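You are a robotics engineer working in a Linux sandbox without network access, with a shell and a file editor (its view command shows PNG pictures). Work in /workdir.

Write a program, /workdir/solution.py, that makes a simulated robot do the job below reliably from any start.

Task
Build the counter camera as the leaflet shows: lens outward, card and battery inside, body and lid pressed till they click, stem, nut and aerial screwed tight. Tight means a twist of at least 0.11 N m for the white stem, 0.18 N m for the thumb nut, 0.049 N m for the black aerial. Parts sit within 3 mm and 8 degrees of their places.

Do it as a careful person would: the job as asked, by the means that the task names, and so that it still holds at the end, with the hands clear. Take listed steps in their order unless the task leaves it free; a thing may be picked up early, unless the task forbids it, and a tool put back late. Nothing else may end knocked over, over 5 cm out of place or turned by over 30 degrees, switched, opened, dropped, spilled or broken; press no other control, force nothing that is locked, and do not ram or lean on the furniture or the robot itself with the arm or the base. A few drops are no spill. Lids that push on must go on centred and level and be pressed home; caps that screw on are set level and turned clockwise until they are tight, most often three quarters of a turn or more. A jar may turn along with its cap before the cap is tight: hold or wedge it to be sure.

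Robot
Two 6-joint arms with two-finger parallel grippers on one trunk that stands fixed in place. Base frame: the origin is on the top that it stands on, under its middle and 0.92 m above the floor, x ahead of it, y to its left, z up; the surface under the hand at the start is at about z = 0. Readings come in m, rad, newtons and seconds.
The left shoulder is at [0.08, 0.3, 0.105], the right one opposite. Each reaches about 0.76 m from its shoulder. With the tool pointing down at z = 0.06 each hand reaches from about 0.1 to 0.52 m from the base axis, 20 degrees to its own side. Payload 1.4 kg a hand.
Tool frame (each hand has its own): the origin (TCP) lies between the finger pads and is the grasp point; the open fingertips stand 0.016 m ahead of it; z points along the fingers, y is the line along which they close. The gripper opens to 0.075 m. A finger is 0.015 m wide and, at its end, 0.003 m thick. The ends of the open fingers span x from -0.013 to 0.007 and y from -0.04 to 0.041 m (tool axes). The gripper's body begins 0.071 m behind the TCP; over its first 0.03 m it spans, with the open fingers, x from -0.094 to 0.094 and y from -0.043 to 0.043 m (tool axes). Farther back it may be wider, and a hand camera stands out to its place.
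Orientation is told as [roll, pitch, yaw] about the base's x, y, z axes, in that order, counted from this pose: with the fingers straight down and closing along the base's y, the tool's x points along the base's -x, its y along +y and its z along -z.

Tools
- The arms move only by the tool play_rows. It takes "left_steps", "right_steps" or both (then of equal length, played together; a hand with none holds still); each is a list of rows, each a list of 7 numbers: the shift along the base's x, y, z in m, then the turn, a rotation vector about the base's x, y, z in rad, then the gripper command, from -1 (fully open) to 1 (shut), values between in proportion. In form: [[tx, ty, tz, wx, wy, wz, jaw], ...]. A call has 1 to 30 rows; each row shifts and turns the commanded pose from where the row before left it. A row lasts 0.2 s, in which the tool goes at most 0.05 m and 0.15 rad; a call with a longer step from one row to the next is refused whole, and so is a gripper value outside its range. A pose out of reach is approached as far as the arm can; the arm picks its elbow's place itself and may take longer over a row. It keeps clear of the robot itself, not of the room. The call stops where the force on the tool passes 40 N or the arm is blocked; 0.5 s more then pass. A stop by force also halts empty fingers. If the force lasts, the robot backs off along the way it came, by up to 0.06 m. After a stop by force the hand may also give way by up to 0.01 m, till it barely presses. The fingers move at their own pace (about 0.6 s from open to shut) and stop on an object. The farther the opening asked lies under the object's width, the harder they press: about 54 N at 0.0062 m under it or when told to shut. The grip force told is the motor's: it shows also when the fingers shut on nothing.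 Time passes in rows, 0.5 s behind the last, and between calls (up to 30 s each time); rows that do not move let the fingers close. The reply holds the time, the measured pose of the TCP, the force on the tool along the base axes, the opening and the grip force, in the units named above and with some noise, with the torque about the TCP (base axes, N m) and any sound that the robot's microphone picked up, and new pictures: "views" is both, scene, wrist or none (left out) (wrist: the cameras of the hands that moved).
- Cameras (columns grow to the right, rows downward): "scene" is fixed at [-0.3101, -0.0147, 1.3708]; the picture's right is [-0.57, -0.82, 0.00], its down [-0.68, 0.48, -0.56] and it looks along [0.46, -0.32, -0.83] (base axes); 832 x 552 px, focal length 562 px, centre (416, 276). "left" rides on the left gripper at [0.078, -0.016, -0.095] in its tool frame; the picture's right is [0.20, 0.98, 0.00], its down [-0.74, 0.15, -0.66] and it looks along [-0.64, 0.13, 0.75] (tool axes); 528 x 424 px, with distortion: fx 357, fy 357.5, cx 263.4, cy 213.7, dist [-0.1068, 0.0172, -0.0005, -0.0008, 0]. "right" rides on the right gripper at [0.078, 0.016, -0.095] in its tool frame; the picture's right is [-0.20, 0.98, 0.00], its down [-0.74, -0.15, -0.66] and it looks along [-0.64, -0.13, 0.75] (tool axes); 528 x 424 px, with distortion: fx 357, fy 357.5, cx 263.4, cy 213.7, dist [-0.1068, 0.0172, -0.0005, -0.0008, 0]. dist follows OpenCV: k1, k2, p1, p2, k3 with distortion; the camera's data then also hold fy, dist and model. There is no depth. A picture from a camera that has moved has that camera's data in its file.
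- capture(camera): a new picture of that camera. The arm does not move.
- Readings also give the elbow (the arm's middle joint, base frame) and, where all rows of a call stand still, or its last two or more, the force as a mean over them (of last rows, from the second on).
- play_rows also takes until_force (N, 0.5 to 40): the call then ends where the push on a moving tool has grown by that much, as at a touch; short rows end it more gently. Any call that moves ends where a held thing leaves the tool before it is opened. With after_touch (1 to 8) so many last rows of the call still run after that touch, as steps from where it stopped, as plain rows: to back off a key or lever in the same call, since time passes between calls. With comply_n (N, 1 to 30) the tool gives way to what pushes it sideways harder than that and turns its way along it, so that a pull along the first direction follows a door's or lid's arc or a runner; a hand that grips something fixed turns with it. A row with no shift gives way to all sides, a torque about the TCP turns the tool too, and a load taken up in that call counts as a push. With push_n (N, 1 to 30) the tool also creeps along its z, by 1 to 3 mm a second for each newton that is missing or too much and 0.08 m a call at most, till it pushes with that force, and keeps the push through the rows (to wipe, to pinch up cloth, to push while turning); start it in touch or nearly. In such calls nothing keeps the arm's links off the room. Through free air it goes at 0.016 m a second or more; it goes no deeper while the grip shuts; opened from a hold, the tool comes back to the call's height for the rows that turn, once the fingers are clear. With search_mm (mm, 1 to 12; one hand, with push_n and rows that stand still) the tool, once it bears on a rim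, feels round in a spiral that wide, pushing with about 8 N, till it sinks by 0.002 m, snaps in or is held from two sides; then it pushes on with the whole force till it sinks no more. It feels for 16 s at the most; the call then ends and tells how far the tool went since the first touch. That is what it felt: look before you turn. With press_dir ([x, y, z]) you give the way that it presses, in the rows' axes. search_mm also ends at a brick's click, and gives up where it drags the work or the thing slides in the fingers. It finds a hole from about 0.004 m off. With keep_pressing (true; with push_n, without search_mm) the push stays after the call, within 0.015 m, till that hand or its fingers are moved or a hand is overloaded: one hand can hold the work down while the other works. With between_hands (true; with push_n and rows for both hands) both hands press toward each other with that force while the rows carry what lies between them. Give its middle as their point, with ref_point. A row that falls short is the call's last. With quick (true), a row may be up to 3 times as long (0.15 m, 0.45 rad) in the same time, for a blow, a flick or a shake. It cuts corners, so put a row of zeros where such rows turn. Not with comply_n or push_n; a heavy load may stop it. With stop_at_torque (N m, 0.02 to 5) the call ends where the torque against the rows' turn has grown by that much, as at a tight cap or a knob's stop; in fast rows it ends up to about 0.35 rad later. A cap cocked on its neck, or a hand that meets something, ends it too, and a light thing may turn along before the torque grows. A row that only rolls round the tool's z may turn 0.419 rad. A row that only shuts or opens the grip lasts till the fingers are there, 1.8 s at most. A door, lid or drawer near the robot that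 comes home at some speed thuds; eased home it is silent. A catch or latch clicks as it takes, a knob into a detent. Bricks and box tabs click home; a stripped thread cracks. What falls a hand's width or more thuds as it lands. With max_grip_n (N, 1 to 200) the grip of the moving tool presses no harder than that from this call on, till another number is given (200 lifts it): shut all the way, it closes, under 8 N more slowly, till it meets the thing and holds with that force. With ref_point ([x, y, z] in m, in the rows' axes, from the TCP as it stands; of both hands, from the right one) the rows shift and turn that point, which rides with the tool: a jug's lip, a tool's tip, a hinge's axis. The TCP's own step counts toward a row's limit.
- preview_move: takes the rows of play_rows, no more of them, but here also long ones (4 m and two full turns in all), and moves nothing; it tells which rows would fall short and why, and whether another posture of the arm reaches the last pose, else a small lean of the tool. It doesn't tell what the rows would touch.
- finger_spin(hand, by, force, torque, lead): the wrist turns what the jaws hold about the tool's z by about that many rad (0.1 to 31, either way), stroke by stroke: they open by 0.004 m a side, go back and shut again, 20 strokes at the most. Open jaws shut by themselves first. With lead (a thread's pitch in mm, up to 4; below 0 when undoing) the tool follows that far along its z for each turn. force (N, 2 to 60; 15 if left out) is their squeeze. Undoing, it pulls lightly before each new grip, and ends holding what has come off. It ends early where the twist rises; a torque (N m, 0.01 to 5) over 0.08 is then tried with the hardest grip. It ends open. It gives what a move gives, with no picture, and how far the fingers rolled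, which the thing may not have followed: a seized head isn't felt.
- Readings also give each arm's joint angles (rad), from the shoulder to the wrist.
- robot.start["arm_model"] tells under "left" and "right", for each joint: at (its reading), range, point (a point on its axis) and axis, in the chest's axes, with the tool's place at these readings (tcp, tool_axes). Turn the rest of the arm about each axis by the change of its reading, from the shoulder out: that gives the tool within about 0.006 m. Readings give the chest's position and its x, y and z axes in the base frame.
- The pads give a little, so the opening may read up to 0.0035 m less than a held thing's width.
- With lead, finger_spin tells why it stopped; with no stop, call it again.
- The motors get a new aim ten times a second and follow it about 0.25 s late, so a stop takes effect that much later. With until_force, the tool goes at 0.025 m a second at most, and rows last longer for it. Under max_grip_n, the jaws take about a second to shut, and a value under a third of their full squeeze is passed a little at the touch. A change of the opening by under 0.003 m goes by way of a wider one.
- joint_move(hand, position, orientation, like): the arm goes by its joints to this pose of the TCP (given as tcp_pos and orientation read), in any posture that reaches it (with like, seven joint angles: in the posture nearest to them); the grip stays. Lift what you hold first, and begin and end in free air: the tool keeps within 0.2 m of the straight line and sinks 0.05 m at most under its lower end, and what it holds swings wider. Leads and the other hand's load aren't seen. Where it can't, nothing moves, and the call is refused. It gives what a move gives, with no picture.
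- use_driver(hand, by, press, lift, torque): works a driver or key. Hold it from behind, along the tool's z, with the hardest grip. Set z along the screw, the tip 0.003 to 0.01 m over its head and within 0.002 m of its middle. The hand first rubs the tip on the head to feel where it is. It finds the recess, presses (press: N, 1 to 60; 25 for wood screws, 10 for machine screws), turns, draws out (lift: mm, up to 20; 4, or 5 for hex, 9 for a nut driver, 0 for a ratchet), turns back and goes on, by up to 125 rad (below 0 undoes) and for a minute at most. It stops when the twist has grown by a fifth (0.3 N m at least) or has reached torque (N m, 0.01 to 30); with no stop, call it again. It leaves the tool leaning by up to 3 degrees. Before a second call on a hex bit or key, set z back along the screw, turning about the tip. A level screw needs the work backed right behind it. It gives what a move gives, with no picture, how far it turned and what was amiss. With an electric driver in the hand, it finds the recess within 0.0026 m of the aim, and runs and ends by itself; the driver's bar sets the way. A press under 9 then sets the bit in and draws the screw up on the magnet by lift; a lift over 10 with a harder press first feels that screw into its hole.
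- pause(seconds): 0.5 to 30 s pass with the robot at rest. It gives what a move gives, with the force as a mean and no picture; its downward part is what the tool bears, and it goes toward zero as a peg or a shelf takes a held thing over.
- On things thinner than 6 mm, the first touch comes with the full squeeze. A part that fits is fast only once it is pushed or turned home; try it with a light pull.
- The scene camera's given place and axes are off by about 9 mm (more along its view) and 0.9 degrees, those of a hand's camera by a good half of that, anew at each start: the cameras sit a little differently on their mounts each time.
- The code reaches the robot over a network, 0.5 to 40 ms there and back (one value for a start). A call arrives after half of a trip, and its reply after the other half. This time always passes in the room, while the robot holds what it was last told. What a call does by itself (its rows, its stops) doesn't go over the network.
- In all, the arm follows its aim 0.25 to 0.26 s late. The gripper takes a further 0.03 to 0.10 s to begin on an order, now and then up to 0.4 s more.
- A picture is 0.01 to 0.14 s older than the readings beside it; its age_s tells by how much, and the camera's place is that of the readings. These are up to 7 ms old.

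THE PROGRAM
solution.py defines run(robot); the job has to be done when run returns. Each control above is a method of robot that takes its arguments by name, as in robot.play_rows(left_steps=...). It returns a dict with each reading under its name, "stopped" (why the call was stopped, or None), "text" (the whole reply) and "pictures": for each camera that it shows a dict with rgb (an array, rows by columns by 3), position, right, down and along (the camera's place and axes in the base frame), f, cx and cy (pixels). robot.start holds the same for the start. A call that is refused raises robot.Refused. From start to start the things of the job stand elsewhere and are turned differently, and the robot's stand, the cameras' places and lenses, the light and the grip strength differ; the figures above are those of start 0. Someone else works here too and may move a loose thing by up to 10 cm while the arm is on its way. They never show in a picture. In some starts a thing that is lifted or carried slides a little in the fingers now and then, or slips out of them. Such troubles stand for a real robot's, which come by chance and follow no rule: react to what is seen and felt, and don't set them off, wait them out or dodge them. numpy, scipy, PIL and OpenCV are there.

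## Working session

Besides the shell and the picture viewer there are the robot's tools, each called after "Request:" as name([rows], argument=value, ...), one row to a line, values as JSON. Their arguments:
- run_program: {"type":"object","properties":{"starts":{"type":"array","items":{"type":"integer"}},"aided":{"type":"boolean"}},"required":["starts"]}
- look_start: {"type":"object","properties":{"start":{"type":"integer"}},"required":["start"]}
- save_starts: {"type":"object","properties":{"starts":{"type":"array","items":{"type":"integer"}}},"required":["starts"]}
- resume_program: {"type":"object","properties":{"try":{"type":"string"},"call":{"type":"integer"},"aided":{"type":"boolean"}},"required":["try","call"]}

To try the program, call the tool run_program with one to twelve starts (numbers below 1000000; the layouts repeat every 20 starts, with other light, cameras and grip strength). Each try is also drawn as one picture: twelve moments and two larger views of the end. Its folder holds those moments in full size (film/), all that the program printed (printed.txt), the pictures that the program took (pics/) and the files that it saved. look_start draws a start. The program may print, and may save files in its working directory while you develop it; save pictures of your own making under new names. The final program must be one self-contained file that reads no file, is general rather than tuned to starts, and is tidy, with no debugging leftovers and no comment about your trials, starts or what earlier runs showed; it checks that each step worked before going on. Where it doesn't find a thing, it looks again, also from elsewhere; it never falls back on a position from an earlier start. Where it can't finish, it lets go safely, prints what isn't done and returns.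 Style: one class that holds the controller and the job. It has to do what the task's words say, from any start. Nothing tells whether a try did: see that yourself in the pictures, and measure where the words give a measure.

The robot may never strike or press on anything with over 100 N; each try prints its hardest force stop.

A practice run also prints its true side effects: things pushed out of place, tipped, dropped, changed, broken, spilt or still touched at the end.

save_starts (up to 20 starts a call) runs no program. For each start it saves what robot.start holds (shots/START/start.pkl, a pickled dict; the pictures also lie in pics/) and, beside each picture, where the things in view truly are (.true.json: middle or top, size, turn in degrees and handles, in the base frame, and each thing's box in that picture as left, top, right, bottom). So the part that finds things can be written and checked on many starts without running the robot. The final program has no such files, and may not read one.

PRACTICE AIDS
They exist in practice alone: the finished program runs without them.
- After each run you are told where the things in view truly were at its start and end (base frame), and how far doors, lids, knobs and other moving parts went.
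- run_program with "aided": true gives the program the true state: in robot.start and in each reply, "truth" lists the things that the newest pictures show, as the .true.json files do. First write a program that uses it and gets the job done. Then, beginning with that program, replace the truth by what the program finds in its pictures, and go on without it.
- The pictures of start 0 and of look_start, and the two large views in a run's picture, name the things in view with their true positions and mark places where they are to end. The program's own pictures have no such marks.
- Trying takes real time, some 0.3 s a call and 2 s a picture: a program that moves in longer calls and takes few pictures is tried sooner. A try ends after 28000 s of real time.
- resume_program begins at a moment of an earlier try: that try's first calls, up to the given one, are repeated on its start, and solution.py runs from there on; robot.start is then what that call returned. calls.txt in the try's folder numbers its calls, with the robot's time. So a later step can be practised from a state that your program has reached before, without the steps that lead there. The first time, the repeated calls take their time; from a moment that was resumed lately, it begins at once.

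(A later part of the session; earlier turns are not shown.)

View /workdir/v/a.png

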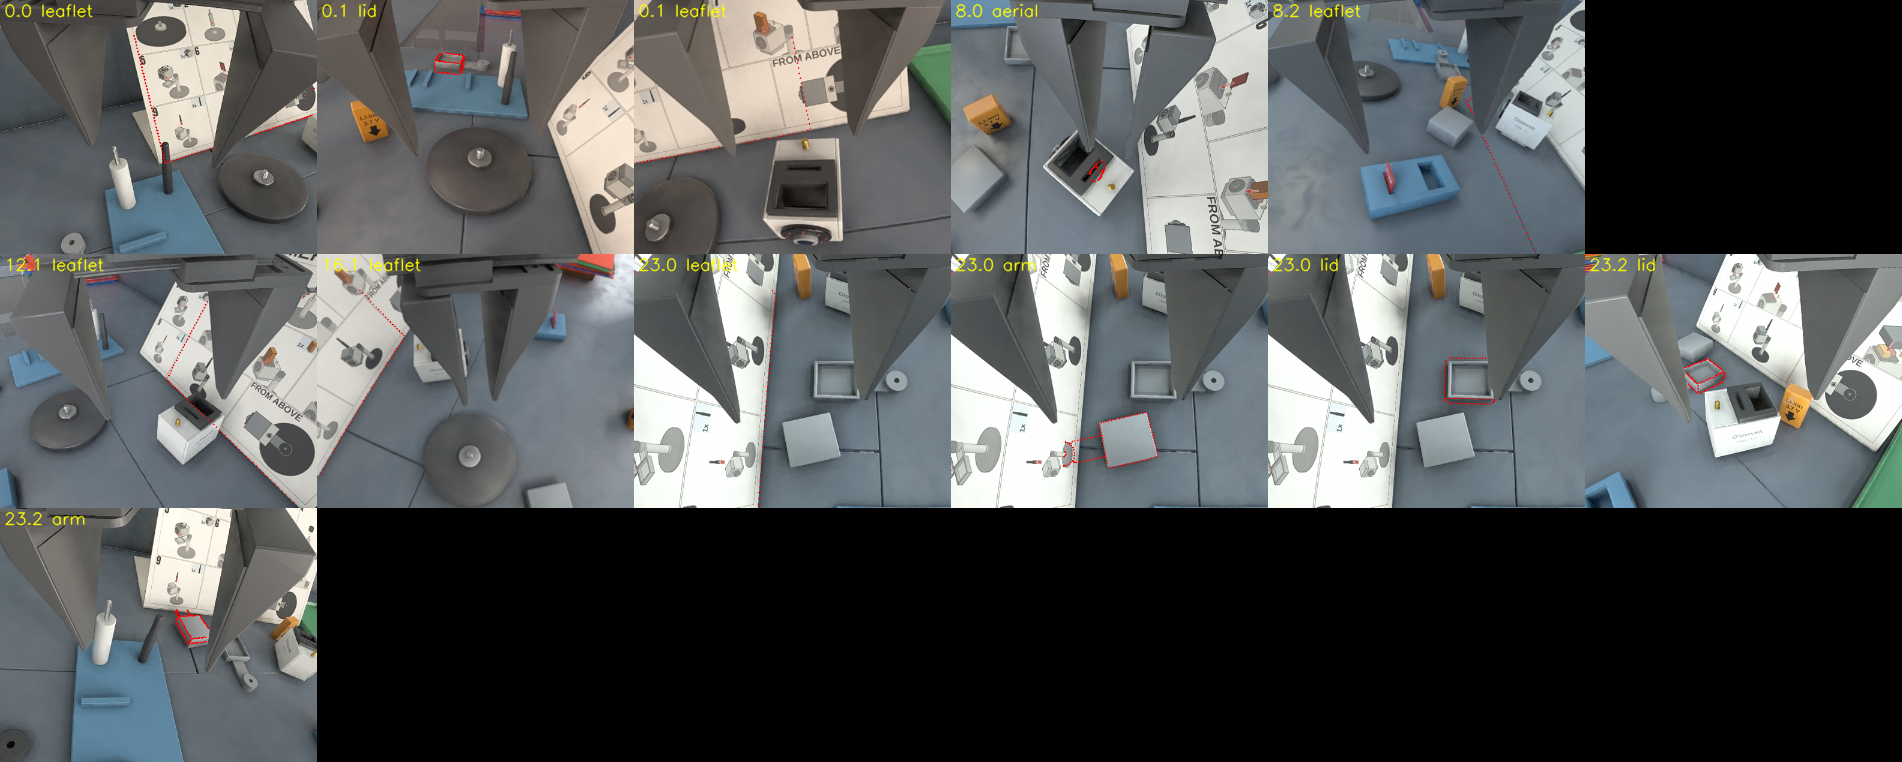

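```bash
cd /workdir; ls; wc -l src/*.py devx.py; cat mk.sh; cat src/a_geometry.py
```

```text
__pycache__
ba.py
ba2.py
col.py
common.py
det.py
det2.py
dev.py
devx.py
fake.py
fing.pkl
fing.py
fit_0.pkl
fit_12.pkl
fit_16.pkl
fit_23.pkl
fit_8.pkl
fit_9.pkl
kc.py
kin.py
kj.py
leaf.py
mk.sh
mkv.py
mock.py
models.py
mont.py
patch1.py
pics
rect.py
replay.py
runs
shots
show.py
sol.py
solution.py
src
src_old1
start0
state.pkl
t1.py
t2.py
t3.py
tab.py
tk.py
v
vis.py
zoom.py
  467 src/a_geometry.py
  347 src/b_belief.py
  153 src/b_find.py
  265 src/c_motion.py
  114 src/d_plan.py
  232 src/e_job.py
   88 devx.py
 1666 total
cat /workdir/src/[a-z]_*.py > /workdir/sol.py
"""Builds the counter camera of the leaflet with two soft arms and their wrist cameras.

One Kalman filter holds what is believed about the arms (base, joint and camera errors) and about
every part. Each picture corrects it by fitting the edges of the parts' shapes and of the fingers.
Lengths are in metres; shapes and the tables that describe them are written in millimetres.
"""
import functools
import itertools
import re
from types import SimpleNamespace as Record

import cv2
import numpy as np
from numpy.linalg import inv, norm, solve
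from scipy.sparse.csgraph import shortest_path
from scipy.spatial import ConvexHull
from scipy.spatial.distance import cdist
from scipy.spatial.transform import Rotation

MM = 1e-3
DEG = np.pi / 180
X, Y, Z = np.eye(3)
SIDE = {'left': 1, 'right': -1}
OTHER = {'left': 'right', 'right': 'left'}
JOINTS = [0, 1, 3, 4, 5, 6]
FINGERS_DOWN = np.diag([-1., 1., -1., 1.])
OPEN = 75 * MM
REST = np.array([-.25, -.25, 1.6, 1.2, np.pi / 2, 0])


# ---------------------------------------------------------------- poses

def unit(v):
    return v / np.maximum(norm(v, axis=-1, keepdims=True), 1e-12)


def pose(shift=(0, 0, 0), turn=(0, 0, 0)):
    """The 4 x 4 poses of shifts and rotation vectors."""
    shift, turn = np.broadcast_arrays(np.asarray(shift, float), np.asarray(turn, float))
    result = np.zeros(shift.shape[:-1] + (4, 4))
    matrices = Rotation.from_rotvec(turn.reshape(-1, 3).copy()).as_matrix()
    result[..., :3, :3] = matrices.reshape(shift.shape + (3,))
    result[..., :3, 3] = shift
    result[..., 3, 3] = 1
    return result


def yawed(angle):
    return pose(turn=np.multiply.outer(angle, Z))


def lifted(height):
    return pose(np.multiply.outer(height, Z))


def from_axes(axes, origin):
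    return pose(origin, Rotation.from_matrix(np.transpose(axes)).as_rotvec())


def rotvec(matrices):
    flat = matrices[..., :3, :3].reshape(-1, 3, 3)
    return Rotation.from_matrix(flat).as_rotvec().reshape(matrices.shape[:-2] + (3,))


def gap(start, end):
    """Shift and turn from one pose to another, in the axes of the first."""
    step = inv(start) @ end
    return np.concatenate([step[..., :3, 3], rotvec(step)], -1)


def place(frame, points):
    """Points given in a frame, told in its parent's axes."""
    return points @ np.swapaxes(frame[..., :3, :3], -1, -2) + frame[..., None, :3, 3]


def skew(v):
    return np.cross(np.eye(3), v)


def adjoint(frame):
    turn = frame[:3, :3]
    return np.block([[turn, skew(frame[:3, 3]) @ turn], [np.zeros((3, 3)), turn]])


def heading(frame):
    return np.arctan2(frame[..., 1, 0], frame[..., 0, 0])


def levelled(frame):
    return pose(frame[:3, 3], heading(frame) * Z)


def wrapped(angle, period=2 * np.pi):
    return (angle + period / 2) % period - period / 2


def spaced(start, end, count):
    return start + np.multiply.outer((np.arange(count) + .5) / count, np.subtract(end, start))


# ---------------------------------------------------------------- shapes
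# An edge point is a row: centre of its rounding, tangent, the normals of its two faces, radius of
# the rounding, and for the outline of a rod the side on which it lies.

def edge(start, end, first, second, soft, step=3 * MM):
    count = int(np.clip(round(norm(end - start) / step), 2, 15 + 120 * norm(end - start)))
    inward = soft * (first + second) / (1 + first @ second)
    rest = np.r_[unit(end - start), first, second, soft, 0]
    return [np.r_[point - inward, rest] for point in spaced(start, end, count)]


def solid(corners, edges, frame=np.eye(4)):
    """A convex piece; without corners it is a hollow, of which only the rim counts."""
    edges = np.reshape(edges, (-1, 14))
    edges[:, :3] = place(frame, edges[:, :3])
    for column in (3, 6, 9):
        edges[:, column:column + 3] = edges[:, column:column + 3] @ frame[:3, :3].T
    planes = np.tile([0, 0, 0, 1. if corners is None else -1.], (18, 1))
    if corners is not None:
        corners = place(frame, np.asarray(corners))
        faces = np.unique(ConvexHull(corners).equations.round(5), axis=0)
        planes[:len(faces)] = faces
    return Record(corners=corners, edges=edges, planes=planes)


def box(x, y, z, soft=0., frame=np.eye(4), hollow=False):
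    """A box between the given bounds; a single number stands for plus and minus that."""
    low, high = np.array([(-v, v) if np.isscalar(v) else v for v in (x, y, z)]).T * MM
    middle, half, soft, edges = (low + high) / 2, (high - low) / 2, soft * MM, []
    for along, u, v in itertools.product(range(3), (-1, 1), (-1, 1)):
        first, second = np.eye(3)[(along + 1) % 3] * u, np.eye(3)[(along + 2) % 3] * v
        centre = middle + (first + second) * half
        reach = np.eye(3)[along] * max(half[along] - soft - .5 * MM, .1 * MM)
        if hollow:
            if first[2] + second[2] <= 0:
                continue
            first, second = (n if n[2] else -n for n in (first, second))
        edges += edge(centre - reach, centre + reach, first, second, soft)
    return solid(None if hollow else list(itertools.product(*zip(low, high))), edges, frame)


def rod(radius, z, soft=0., top=None, rims=(0, 1), frame=np.eye(4), hollow=False):
    """A cylinder or cone along the z axis of a frame."""
    radii, z, soft = np.array([radius, top or radius]) * MM, np.array(z) * MM, soft * MM
    edges = []
    for end in (1,) if hollow else rims:
        up = 2 * end - 1
        for angle in spaced(0, 2 * np.pi, int(np.clip(radius * 2.2, 12, 70))):
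            out = np.array([np.cos(angle), np.sin(angle), 0])
            centre = out * (radii[end] - soft) + Z * (z[end] - up * soft)
            edges.append(np.r_[centre, np.cross(Z, out), up * Z, -out if hollow else out, soft, 0])
    if hollow:
        return solid(None, edges, frame)
    count = int(np.clip((z[1] - z[0]) / (2.5 * MM), 3, 20))
    for height, r in spaced(np.array([z[0] + soft, radii[0]]), [z[1] - soft, radii[1]], count):
        edges += [np.r_[Z * height, Z, np.zeros(6), r, side] for side in (-1, 1)]
    ring = [(np.cos(angle), np.sin(angle)) for angle in spaced(0, 2 * np.pi, 16)]
    corners = [(r * c, r * s, height) for r, height in zip(radii, z) for c, s in ring]
    return solid(corners, edges, frame)


def shape(*solids):
    edges = np.vstack([piece.edges for piece in solids])
    corners = np.vstack([piece.corners for piece in solids if piece.corners is not None])
    planes, size = np.array([piece.planes for piece in solids]), np.ptp(corners, axis=0)
    cloud = corners.min(0) + np.random.default_rng(0).random((int(size.max() * 2e4), 3)) * size
    depth = -(np.c_[cloud, np.ones(len(cloud))] @ np.swapaxes(planes, 1, 2)).max(2)
    inside = np.abs(depth[0]) < 3 * MM if size.max() > .3 else depth.max(0) > 0
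    return Record(solids=solids, edges=edges, corners=corners, planes=planes,
                  skin=np.vstack([corners, edges[edges[:, 13] == 0, :3][::2]]),
                  inner=cloud[inside][:50 + int(size.max() / (2 * MM))],
                  owner=np.repeat(range(len(solids)), [len(piece.edges) for piece in solids]),
                  middle=corners.min(0) + size / 2, radius=norm(size) / 2, girth=np.median(size))


# Sections of a finger: z, x of its sloping side, y of its inner and outer face.
FINGER = np.array([[16, -3.6, 0, 2.6], [8, -12.2, 0, 4.3], [-11.5, -29, .6, 7.6],
                   [-26, -42.5, 1.7, 13.3], [-45, -56.5, 2.6, 21.5], [-71, -62, 3, 29]]) * MM
FINGER_FRONT = 7 * MM


@functools.lru_cache(maxsize=64)
def fingers(width):
    """Both fingers in the tool frame, with points all over them for clearance checks."""
    solids, skin = [], []
    for side in (-1, 1):
        rings = np.array([[(x, side * (width / 2 + y), z) for x, y in
                           ((back, inner), (FINGER_FRONT, inner), (FINGER_FRONT, outer), (back, outer))]
                          for z, back, inner, outer in FINGER])
        for level, (upper, lower) in enumerate(zip(rings, rings[1:])):
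            middle, edges = (upper + lower) / 2, []
            for k in range(3 if level < 4 else 0):
                normals = unit(np.cross(lower[k] - upper[k], middle[[k - 1, k + 1]] - middle[k]))
                normals *= np.sign(normals @ (middle[k] - middle.mean(0)))[:, None]
                edges += edge(upper[k], lower[k], *normals, .8 * MM)
            solids.append(solid(np.vstack([upper, lower]), edges))
            for ring in np.linspace(upper, lower, 3, endpoint=False):
                count = 3 + level // 2 * 2
                skin += [np.linspace(ring[0], ring[1], count), np.linspace(ring[3], ring[2], count)]
    result = shape(*solids)
    result.skin = np.vstack(skin)
    return result


# Balls (x, y, z, radius) that cover the left gripper's body and camera, in its tool frame.
GRIPPER = np.array([(x, y, -84, 15) for x in (-80, -60, -40, -20, 0, 18) for y in (-30, -10, 10, 30)]
                   + [(-44, 0, z, 33) for z in (-110, -135, -160, -185)]
                   + [(-80, 0, -106, 20), (82, -17, -101, 21), (52, -12, -108, 11), (25, -8, -114, 11),
                      (12, -18, -62, 14)]) * MM

LENS = pose((0, -33 * MM, 35.6 * MM), 90 * DEG * X)
BOSS = pose((0, 44.3 * MM, 0))
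SHAPES = {
    'foot': shape(rod(62, (0, 13), 2), rod(13.5, (13, 22)), rod(3.4, (22, 34), 1, rims=(1,))),
    'stem': shape(rod(11, (0, 75), .4), rod(2.9, (75, 100.7), .5)),
    'arm': shape(rod(13, (0, 14), frame=BOSS), rod(3, (0, 14), frame=BOSS, hollow=True),
                 box(12, (-2.3, 36), (0, 5.6)), box(24.4, (-57, -2.3), (0, 13.6))),
    'nut': shape(rod(14.7, (3.3, 15)), rod(3, (0, 15), hollow=True), solid(rod(7, (0, 3.3)).corners, [])),
    'body': shape(box(28, (-33, 38.3), (9.3, 61), .5), box(24.4, (-29.3, 12.8), (61, 67)),
                  box(20, (-20.3, 25.7), (0, 9.3)), box(17.8, (-26, -6.4), (20, 66.3), hollow=True),
                  rod(2.9, (61, 72.5), 1, frame=pose((0, 29.5 * MM, 0))),
                  rod(19.6, (0, 3.3), frame=LENS), rod(9.4, (3.3, 7.4), frame=LENS)),
    'card': shape(box(12, 1, (0, 32))),
    'battery': shape(box(17, 9, (0, 57), 2.1)),
    'lid': shape(box(28, 25, (0, 23), 1.5)),
    'aerial': shape(rod(6.7, (0, 42), rims=(0,)), rod(6.7, (42, 52), top=5.5, rims=()),
                    rod(5.5, (52, 87.3), 1, top=4.2, rims=(1,))),
    'board': shape(box(59.7, 119.7, (0, 8), 1.8),
                   *(box((-55.5, 2), (y - 2.5, y + 2.5), (8, 12.6)) for y in (22.5, -54.7, -80))),
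    'block': shape(box(26, 50, (0, 20), .7), box(18.6, (13.3, 34.2), (5, 20), hollow=True)),
    'leaflet': shape(box(210, (0, 297), (-2, 0), frame=pose(-96.5 * MM * Y, 63 * DEG * X)),
                     solid([(x, y, z) for x in (-.21, .21) for y, z in ((-.094, 0), (.0965, 0), (.03, .24))], [])),
}

# The colour of each thing against the counter's, as logarithms of lightness, warmth and greenness, and their spread.
BLUE, GREY = ((.1, -.5, .08), (.7, .17, .15)), ((.3, .12, 0), (.33, .12, .08))
COLOURS = {
    'leaflet': ((.85, .2, 0), (.45, .2, .1)),
    'board': BLUE,
    'block': BLUE,
    'foot': ((-.42, .16, 0), (.33, .13, .08)),
    'body': ((.7, .2, 0), (.55, .15, .08)),
    'stem': ((.9, .2, 0), (.45, .15, .08)),
    'arm': GREY,
    'lid': GREY,
    'battery': ((0, 1.55, .18), (1.2, .6, .25)),
    'aerial': ((-.75, .08, 0), (.5, .22, .1)),
    'nut': ((-.8, .13, 0), (.45, .17, .1)),
    'card': ((-.2, .8, -.45), (1., .7, .28)),
}
TINTS = np.array([[1 / 3, 1, -.5], [1 / 3, 0, 1], [1 / 3, -1, -.5]], np.float32)

# Room that the arms keep out of: the robot's mast and arm sockets, the counter's back and the goods on the left.
KEEP_OUT = [shape(rod(54, (0, 100)), rod(40, (100, 500), top=105, frame=pose(10 * MM * X))),
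            *(shape(rod(45, (0, 130), frame=pose((.06, side * .3, 0)))) for side in (1, -1)),
            shape(box((660, 800), 900, (0, 300))), shape(box((-100, 700), (560, 900), (0, 250)))]


def distances(form, frame, points):
    """How far points are at least from a shape; negative inside it."""
    local = place(inv(frame), points.reshape(-1, 3))
    result = norm(local - form.middle, axis=1) - form.radius
    near = result < 70 * MM
    planes = form.planes.reshape(-1, 4)
    heights = local[near] @ planes[:, :3].T + planes[:, 3]
    result[near] = heights.reshape(-1, *form.planes.shape[:2]).max(2).min(1)
    return result.reshape(points.shape[:-1])


# ---------------------------------------------------------------- pictures

def picture(data):
    """A wrist picture with its lens data and colour gradients."""
    tone = cv2.GaussianBlur(16 * np.sqrt(data['rgb'].astype(np.float32) + 8), (0, 0), .7)
    slopes = [cv2.Sobel(tone, cv2.CV_32F, dx, 1 - dx, scale=1 / 8) for dx in (1, 0)]
    return Record(rgb=data['rgb'], slopes=slopes, ridges=None,
                  tints=np.log(cv2.blur(data['rgb'], (3, 3)) + np.float32(6)) @ TINTS,
                  focal=np.array([data['f'], data['fy']]), centre=np.array([data['cx'], data['cy']]),
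                  dist=np.array(data['dist'], float), size=np.array(data['rgb'].shape[1::-1]))


def project(pic, points):
    """Pixels of points given in the camera's frame."""
    flat = points[..., :2] / np.maximum(points[..., 2:], MM)
    k1, k2, p1, p2, _ = pic.dist
    square = np.minimum((flat ** 2).sum(-1, keepdims=True), 1.8)
    scale = 1 + square * (k1 + square * k2) + 2 * (flat * (p2, p1)).sum(-1, keepdims=True)
    return pic.centre + pic.focal * (flat * scale + square * (p2, p1))


def rays(pic, pixels):
    flat = (np.asarray(pixels, float).reshape(-1, 1, 2) - pic.centre) / pic.focal
    flat = cv2.undistortPoints(flat, np.eye(3), pic.dist)[:, 0]
    return unit(np.c_[flat, np.ones(len(flat))])


def in_view(pic, points, border=4):
    """Which points fall on the picture, above the strip that the gripper's rail covers."""
    pixels = project(pic, points)
    inside = (pixels > border) & (pixels < pic.size * (1, .87) - border)
    return inside.all(-1) & (points[..., 2] > 30 * MM)


def sample(image, pixels):
    grid = pixels.reshape(len(pixels), -1, 2).astype(np.float32)
    values = cv2.remap(image, grid, None, cv2.INTER_LINEAR, borderMode=cv2.BORDER_REPLICATE)
    return values.reshape(pixels.shape[:-1] + (-1,))


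def likeness(name, tints):
    """How well tints, told against the counter's, match a thing's colour: 0 to 1."""
    middle, spread = np.array(COLOURS[name], np.float32)
    return np.exp(-.7 * np.square(np.square((tints - middle) / spread).sum(-1)))


def silhouette(pic, form, frame):
    """The pixels that a shape covers, given its frame in camera axes, with a little to spare."""
    mask = np.zeros(pic.size[::-1], np.uint8)
    for piece in form.solids:
        if piece.corners is not None:
            cloud = place(frame, np.linspace(piece.corners[:, None], piece.corners, 5).reshape(-1, 3))
            cloud = cloud[norm(cloud[:, :2], axis=1) < 1.3 * cloud[:, 2]]
            if len(cloud) > 2:
                cv2.fillConvexPoly(mask, cv2.convexHull(project(pic, cloud).astype(np.int32)), 1)
    return cv2.dilate(mask, np.ones((7, 7))) > 0


def moved_planes(planes, frame, grow):
    result = planes @ inv(frame)
    result[..., 3] -= grow
    return result


def behind_solids(points, planes):
    """For each point and solid: does the solid lie between the origin and the point?"""
    rate = (points @ planes[..., :3].reshape(-1, 3).T).reshape(len(points), *planes.shape[:2])
    rate = np.where(np.abs(rate) < 1e-9, 1e-9, rate)
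    cut = -planes[..., 3] / rate
    return np.where(rate < 0, cut, 0).max(-1).clip(0) < np.where(rate > 0, cut, 1).min(-1).clip(None, 1)


def behind_balls(points, balls):
    way = unit(points)
    along = (way @ balls[:, :3].T).clip(0, norm(points, axis=1)[:, None])
    return (norm(along[..., None] * way[:, None] - balls[:, :3], axis=2) < balls[:, 3]).any(1)


def outline(pic, form, frame, screen=None):
    """The edge points of a shape that show, given its frame and what screens it in camera axes."""
    centre, tangent, first, second = np.split(form.edges[:, :12], 4, axis=1)
    radius, side = form.edges[:, 12:13], form.edges[:, 13]
    sight = inv(frame)[:3, 3] - centre
    facing = np.array([(normal * unit(sight)).sum(1) for normal in (first, second)])
    rim = (side != 0) | (facing.min(0) < .06)
    across = unit(np.cross(tangent, sight))
    toward = np.cross(across, tangent)
    across *= np.where(side != 0, side, np.sign((across * (first + second)).sum(1) + 1e-12))[:, None]
    lean = radius / np.maximum((toward * sight).sum(1, keepdims=True), radius + 1e-6)
    graze = across * np.sqrt(1 - lean ** 2) + toward * lean
    local = centre + radius * np.where(rim[:, None], graze, unit(first + second))
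    points = place(frame, local)
    kept = np.flatnonzero(((side != 0) | (facing.max(0) > .06)) & in_view(pic, points))
    own = behind_solids(points[kept], moved_planes(form.planes, frame, -.4 * MM))
    own[np.arange(len(kept)), form.owner[kept]] = False
    kept = kept[~own.any(1)]
    if screen is not None:
        hidden = behind_solids(points[kept], screen.planes).any(1) | behind_balls(points[kept], screen.balls)
        kept = kept[~hidden]
    local, points, pixels = local[kept], points[kept], project(pic, points[kept])
    flow = np.stack([project(pic, points + 1e-5 * axis) - pixels for axis in frame[:3, :3].T], -1) / 1e-5
    normal = unit((flow @ tangent[kept, :, None])[:, ::-1, 0] * (1, -1))
    normal *= np.sign((normal * (flow @ across[kept, :, None])[..., 0]).sum(1))[:, None]
    flow = np.concatenate([flow, np.cross(local[:, None], flow)], -1)
    return Record(index=kept, local=local, tangent=tangent[kept], pixels=pixels, normal=normal, rim=rim[kept], flow=flow,
                  rows=(normal[:, None] @ flow)[:, 0])


def edge_candidates(pic, seen, reach):
    """Offsets and weights of the picture's edges along the normal of each edge point."""
    offsets = np.arange(-reach - .5, reach + .6, .5)
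    normal = seen.normal[:, None]
    along = normal[..., ::-1] * (1, -1)
    line = seen.pixels[:, None] + offsets[:, None] * normal
    dx, dy = (sum(sample(slope, line + k * along) for k in (-1.5, 0, 1.5)) / 3 for slope in pic.slopes)
    strength, astray = (norm(dx * way[..., :1] + dy * way[..., 1:], axis=-1) for way in (normal, along))
    before, here, after = strength[:, :-2], strength[:, 1:-1], strength[:, 2:]
    peak = (here >= before) & (here > after) & (here > 2) & (here > 1.6 * astray[:, 1:-1])
    refined = offsets[1:-1] + .25 * (before - after) / np.minimum(before - 2 * here + after, -1e-6)
    return np.where(peak, refined, 0), peak * (np.minimum(here, 20) / 20) ** .8


def best_shift(pic, pixels, directions, weights, spread):
    """The shift in the picture, likely under a 2 x 2 covariance, at which an outline fits best."""
    pad = 64
    if pic.ridges is None:
        pic.ridges = []
        for angle in np.arange(8) * np.pi / 8:
            c, s, (dx, dy) = np.float32(np.cos(angle)), np.float32(np.sin(angle)), pic.slopes
            ridge = (norm(c * dx + s * dy, axis=2) - norm(c * dy - s * dx, axis=2) - .7).clip(0, 5) / 5
            pic.ridges.append(np.pad(cv2.GaussianBlur(cv2.dilate(ridge, np.ones((3, 3))), (0, 0), 1.2), pad))
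    span = int(min(3.5 * np.sqrt(spread.diagonal().max()) + 2, pad))
    bins = np.round(np.arctan2(directions[:, 0], -directions[:, 1]) * 8 / np.pi).astype(int) % 8
    score = np.zeros((2 * span + 1, 2 * span + 1), np.float32)
    for (u, v), k, weight in zip(pixels.clip(0, pic.size - 1).round().astype(int) + pad, bins, weights.tolist()):
        score += weight * pic.ridges[k][v - span:v + span + 1, u - span:u + span + 1]
    shifts = np.stack(np.meshgrid(*[np.arange(-span, span + 1)] * 2), -1)
    score = score / weights.sum() - .012 * ((shifts @ inv(spread + 4 * np.eye(2))) * shifts).sum(-1)
    best = np.unravel_index(score.argmax(), score.shape)
    return shifts[best], score[best]


def slide(pic, form, frame, spread, screen):
    """Moves and turns an uncertain shape to where its outline fits best as a whole."""
    seen = outline(pic, form, frame, screen)
    if len(seen.index) < 12:
        return None
    flow = seen.flow.mean(0)
    blur = flow @ spread @ flow.T
    gain = spread @ flow.T @ inv(blur + 2 * np.eye(2))
    sizes, axes = np.linalg.eigh(spread - gain @ flow @ spread)
    root = axes * np.sqrt(sizes.clip(0))
    _, warps, ways = np.linalg.svd(seen.rows @ root / np.sqrt(len(seen.rows)), full_matrices=False)
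    if blur.trace() < 4 and warps[0] < 1.2:
        return Record(frame=frame, spread=spread, score=0)
    counts = np.minimum(np.floor(warps / 1.2), (5, 3, 1, 0, 0, 0)).astype(int)
    grid = np.array(list(itertools.product(*(np.arange(-n, n + 1) * 2.6 / (n + .5) for n in counts))))
    root, few, found = root @ ways.T, slice(None, None, len(seen.rows) // 120 + 1), []
    for point in grid[norm(grid, axis=1) < 2.7]:
        trial = frame @ pose(*np.split(root @ point, 2))
        pixels, ahead = (project(pic, place(trial, seen.local[few] + k * MM * seen.tangent[few])) for k in (0, 1))
        shift, score = best_shift(pic, pixels, ahead - pixels, np.where(seen.rim[few], 1., .5), blur)
        found.append((score - .012 * point @ point, trial @ pose(*np.split(gain @ shift, 2))))
    score, frame = max(found, key=lambda pair: pair[0])
    root = root / (counts + 1)
    return Record(frame=frame, spread=root @ root.T, score=score)


def align(pic, form, expected, spread, screen, start=None):
    """Fits a shape's pose in the camera's frame to the picture's edges, given a prior on it."""
    start = start or slide(pic, form, expected, spread, screen)
    if start is None:
        return None
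    frame, prior, blur = start.frame, inv(spread + 1e-10 * np.eye(6)), None
    for _ in range(3):
        seen = outline(pic, form, frame, screen)
        if len(seen.index) < 12:
            return None
        if blur is None:
            blur = np.sqrt(((seen.rows @ start.spread) * seen.rows).sum(1)).clip(0, 5)[:, None]
        blur = np.full((len(seen.index), 1), blur.mean()) if len(blur) != len(seen.index) else blur
        offsets, weights = edge_candidates(pic, seen, np.ceil(2.5 + 2 * blur.max()))
        known, step = gap(expected, frame), np.zeros(6)
        for _ in range(5):
            width = .8 + blur
            miss = offsets - (seen.rows @ step)[:, None]
            share = weights * np.exp(-.5 * (miss / width) ** 2)
            share /= share.sum(1, keepdims=True) + .06
            trust = np.where(seen.rim, 1., .35) / (.8 * width[:, 0]) ** 2
            information = seen.rows.T @ (seen.rows * (trust * share.sum(1))[:, None])
            pull = seen.rows.T @ (trust * (share * offsets).sum(1))
            step = solve(information + prior, pull - prior @ known)
            blur = blur * .72
        frame = frame @ pose(step[:3], step[3:])
    hits = ((np.abs(miss) < 1.1) & (weights > 0)).any(1)
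    count = np.where(seen.rim, 1., .3)
    return Record(frame=frame, information=information, pull=pull - information @ step, seen=seen, hits=hits,
                  quality=hits @ count / count.sum(), count=count.sum())
```

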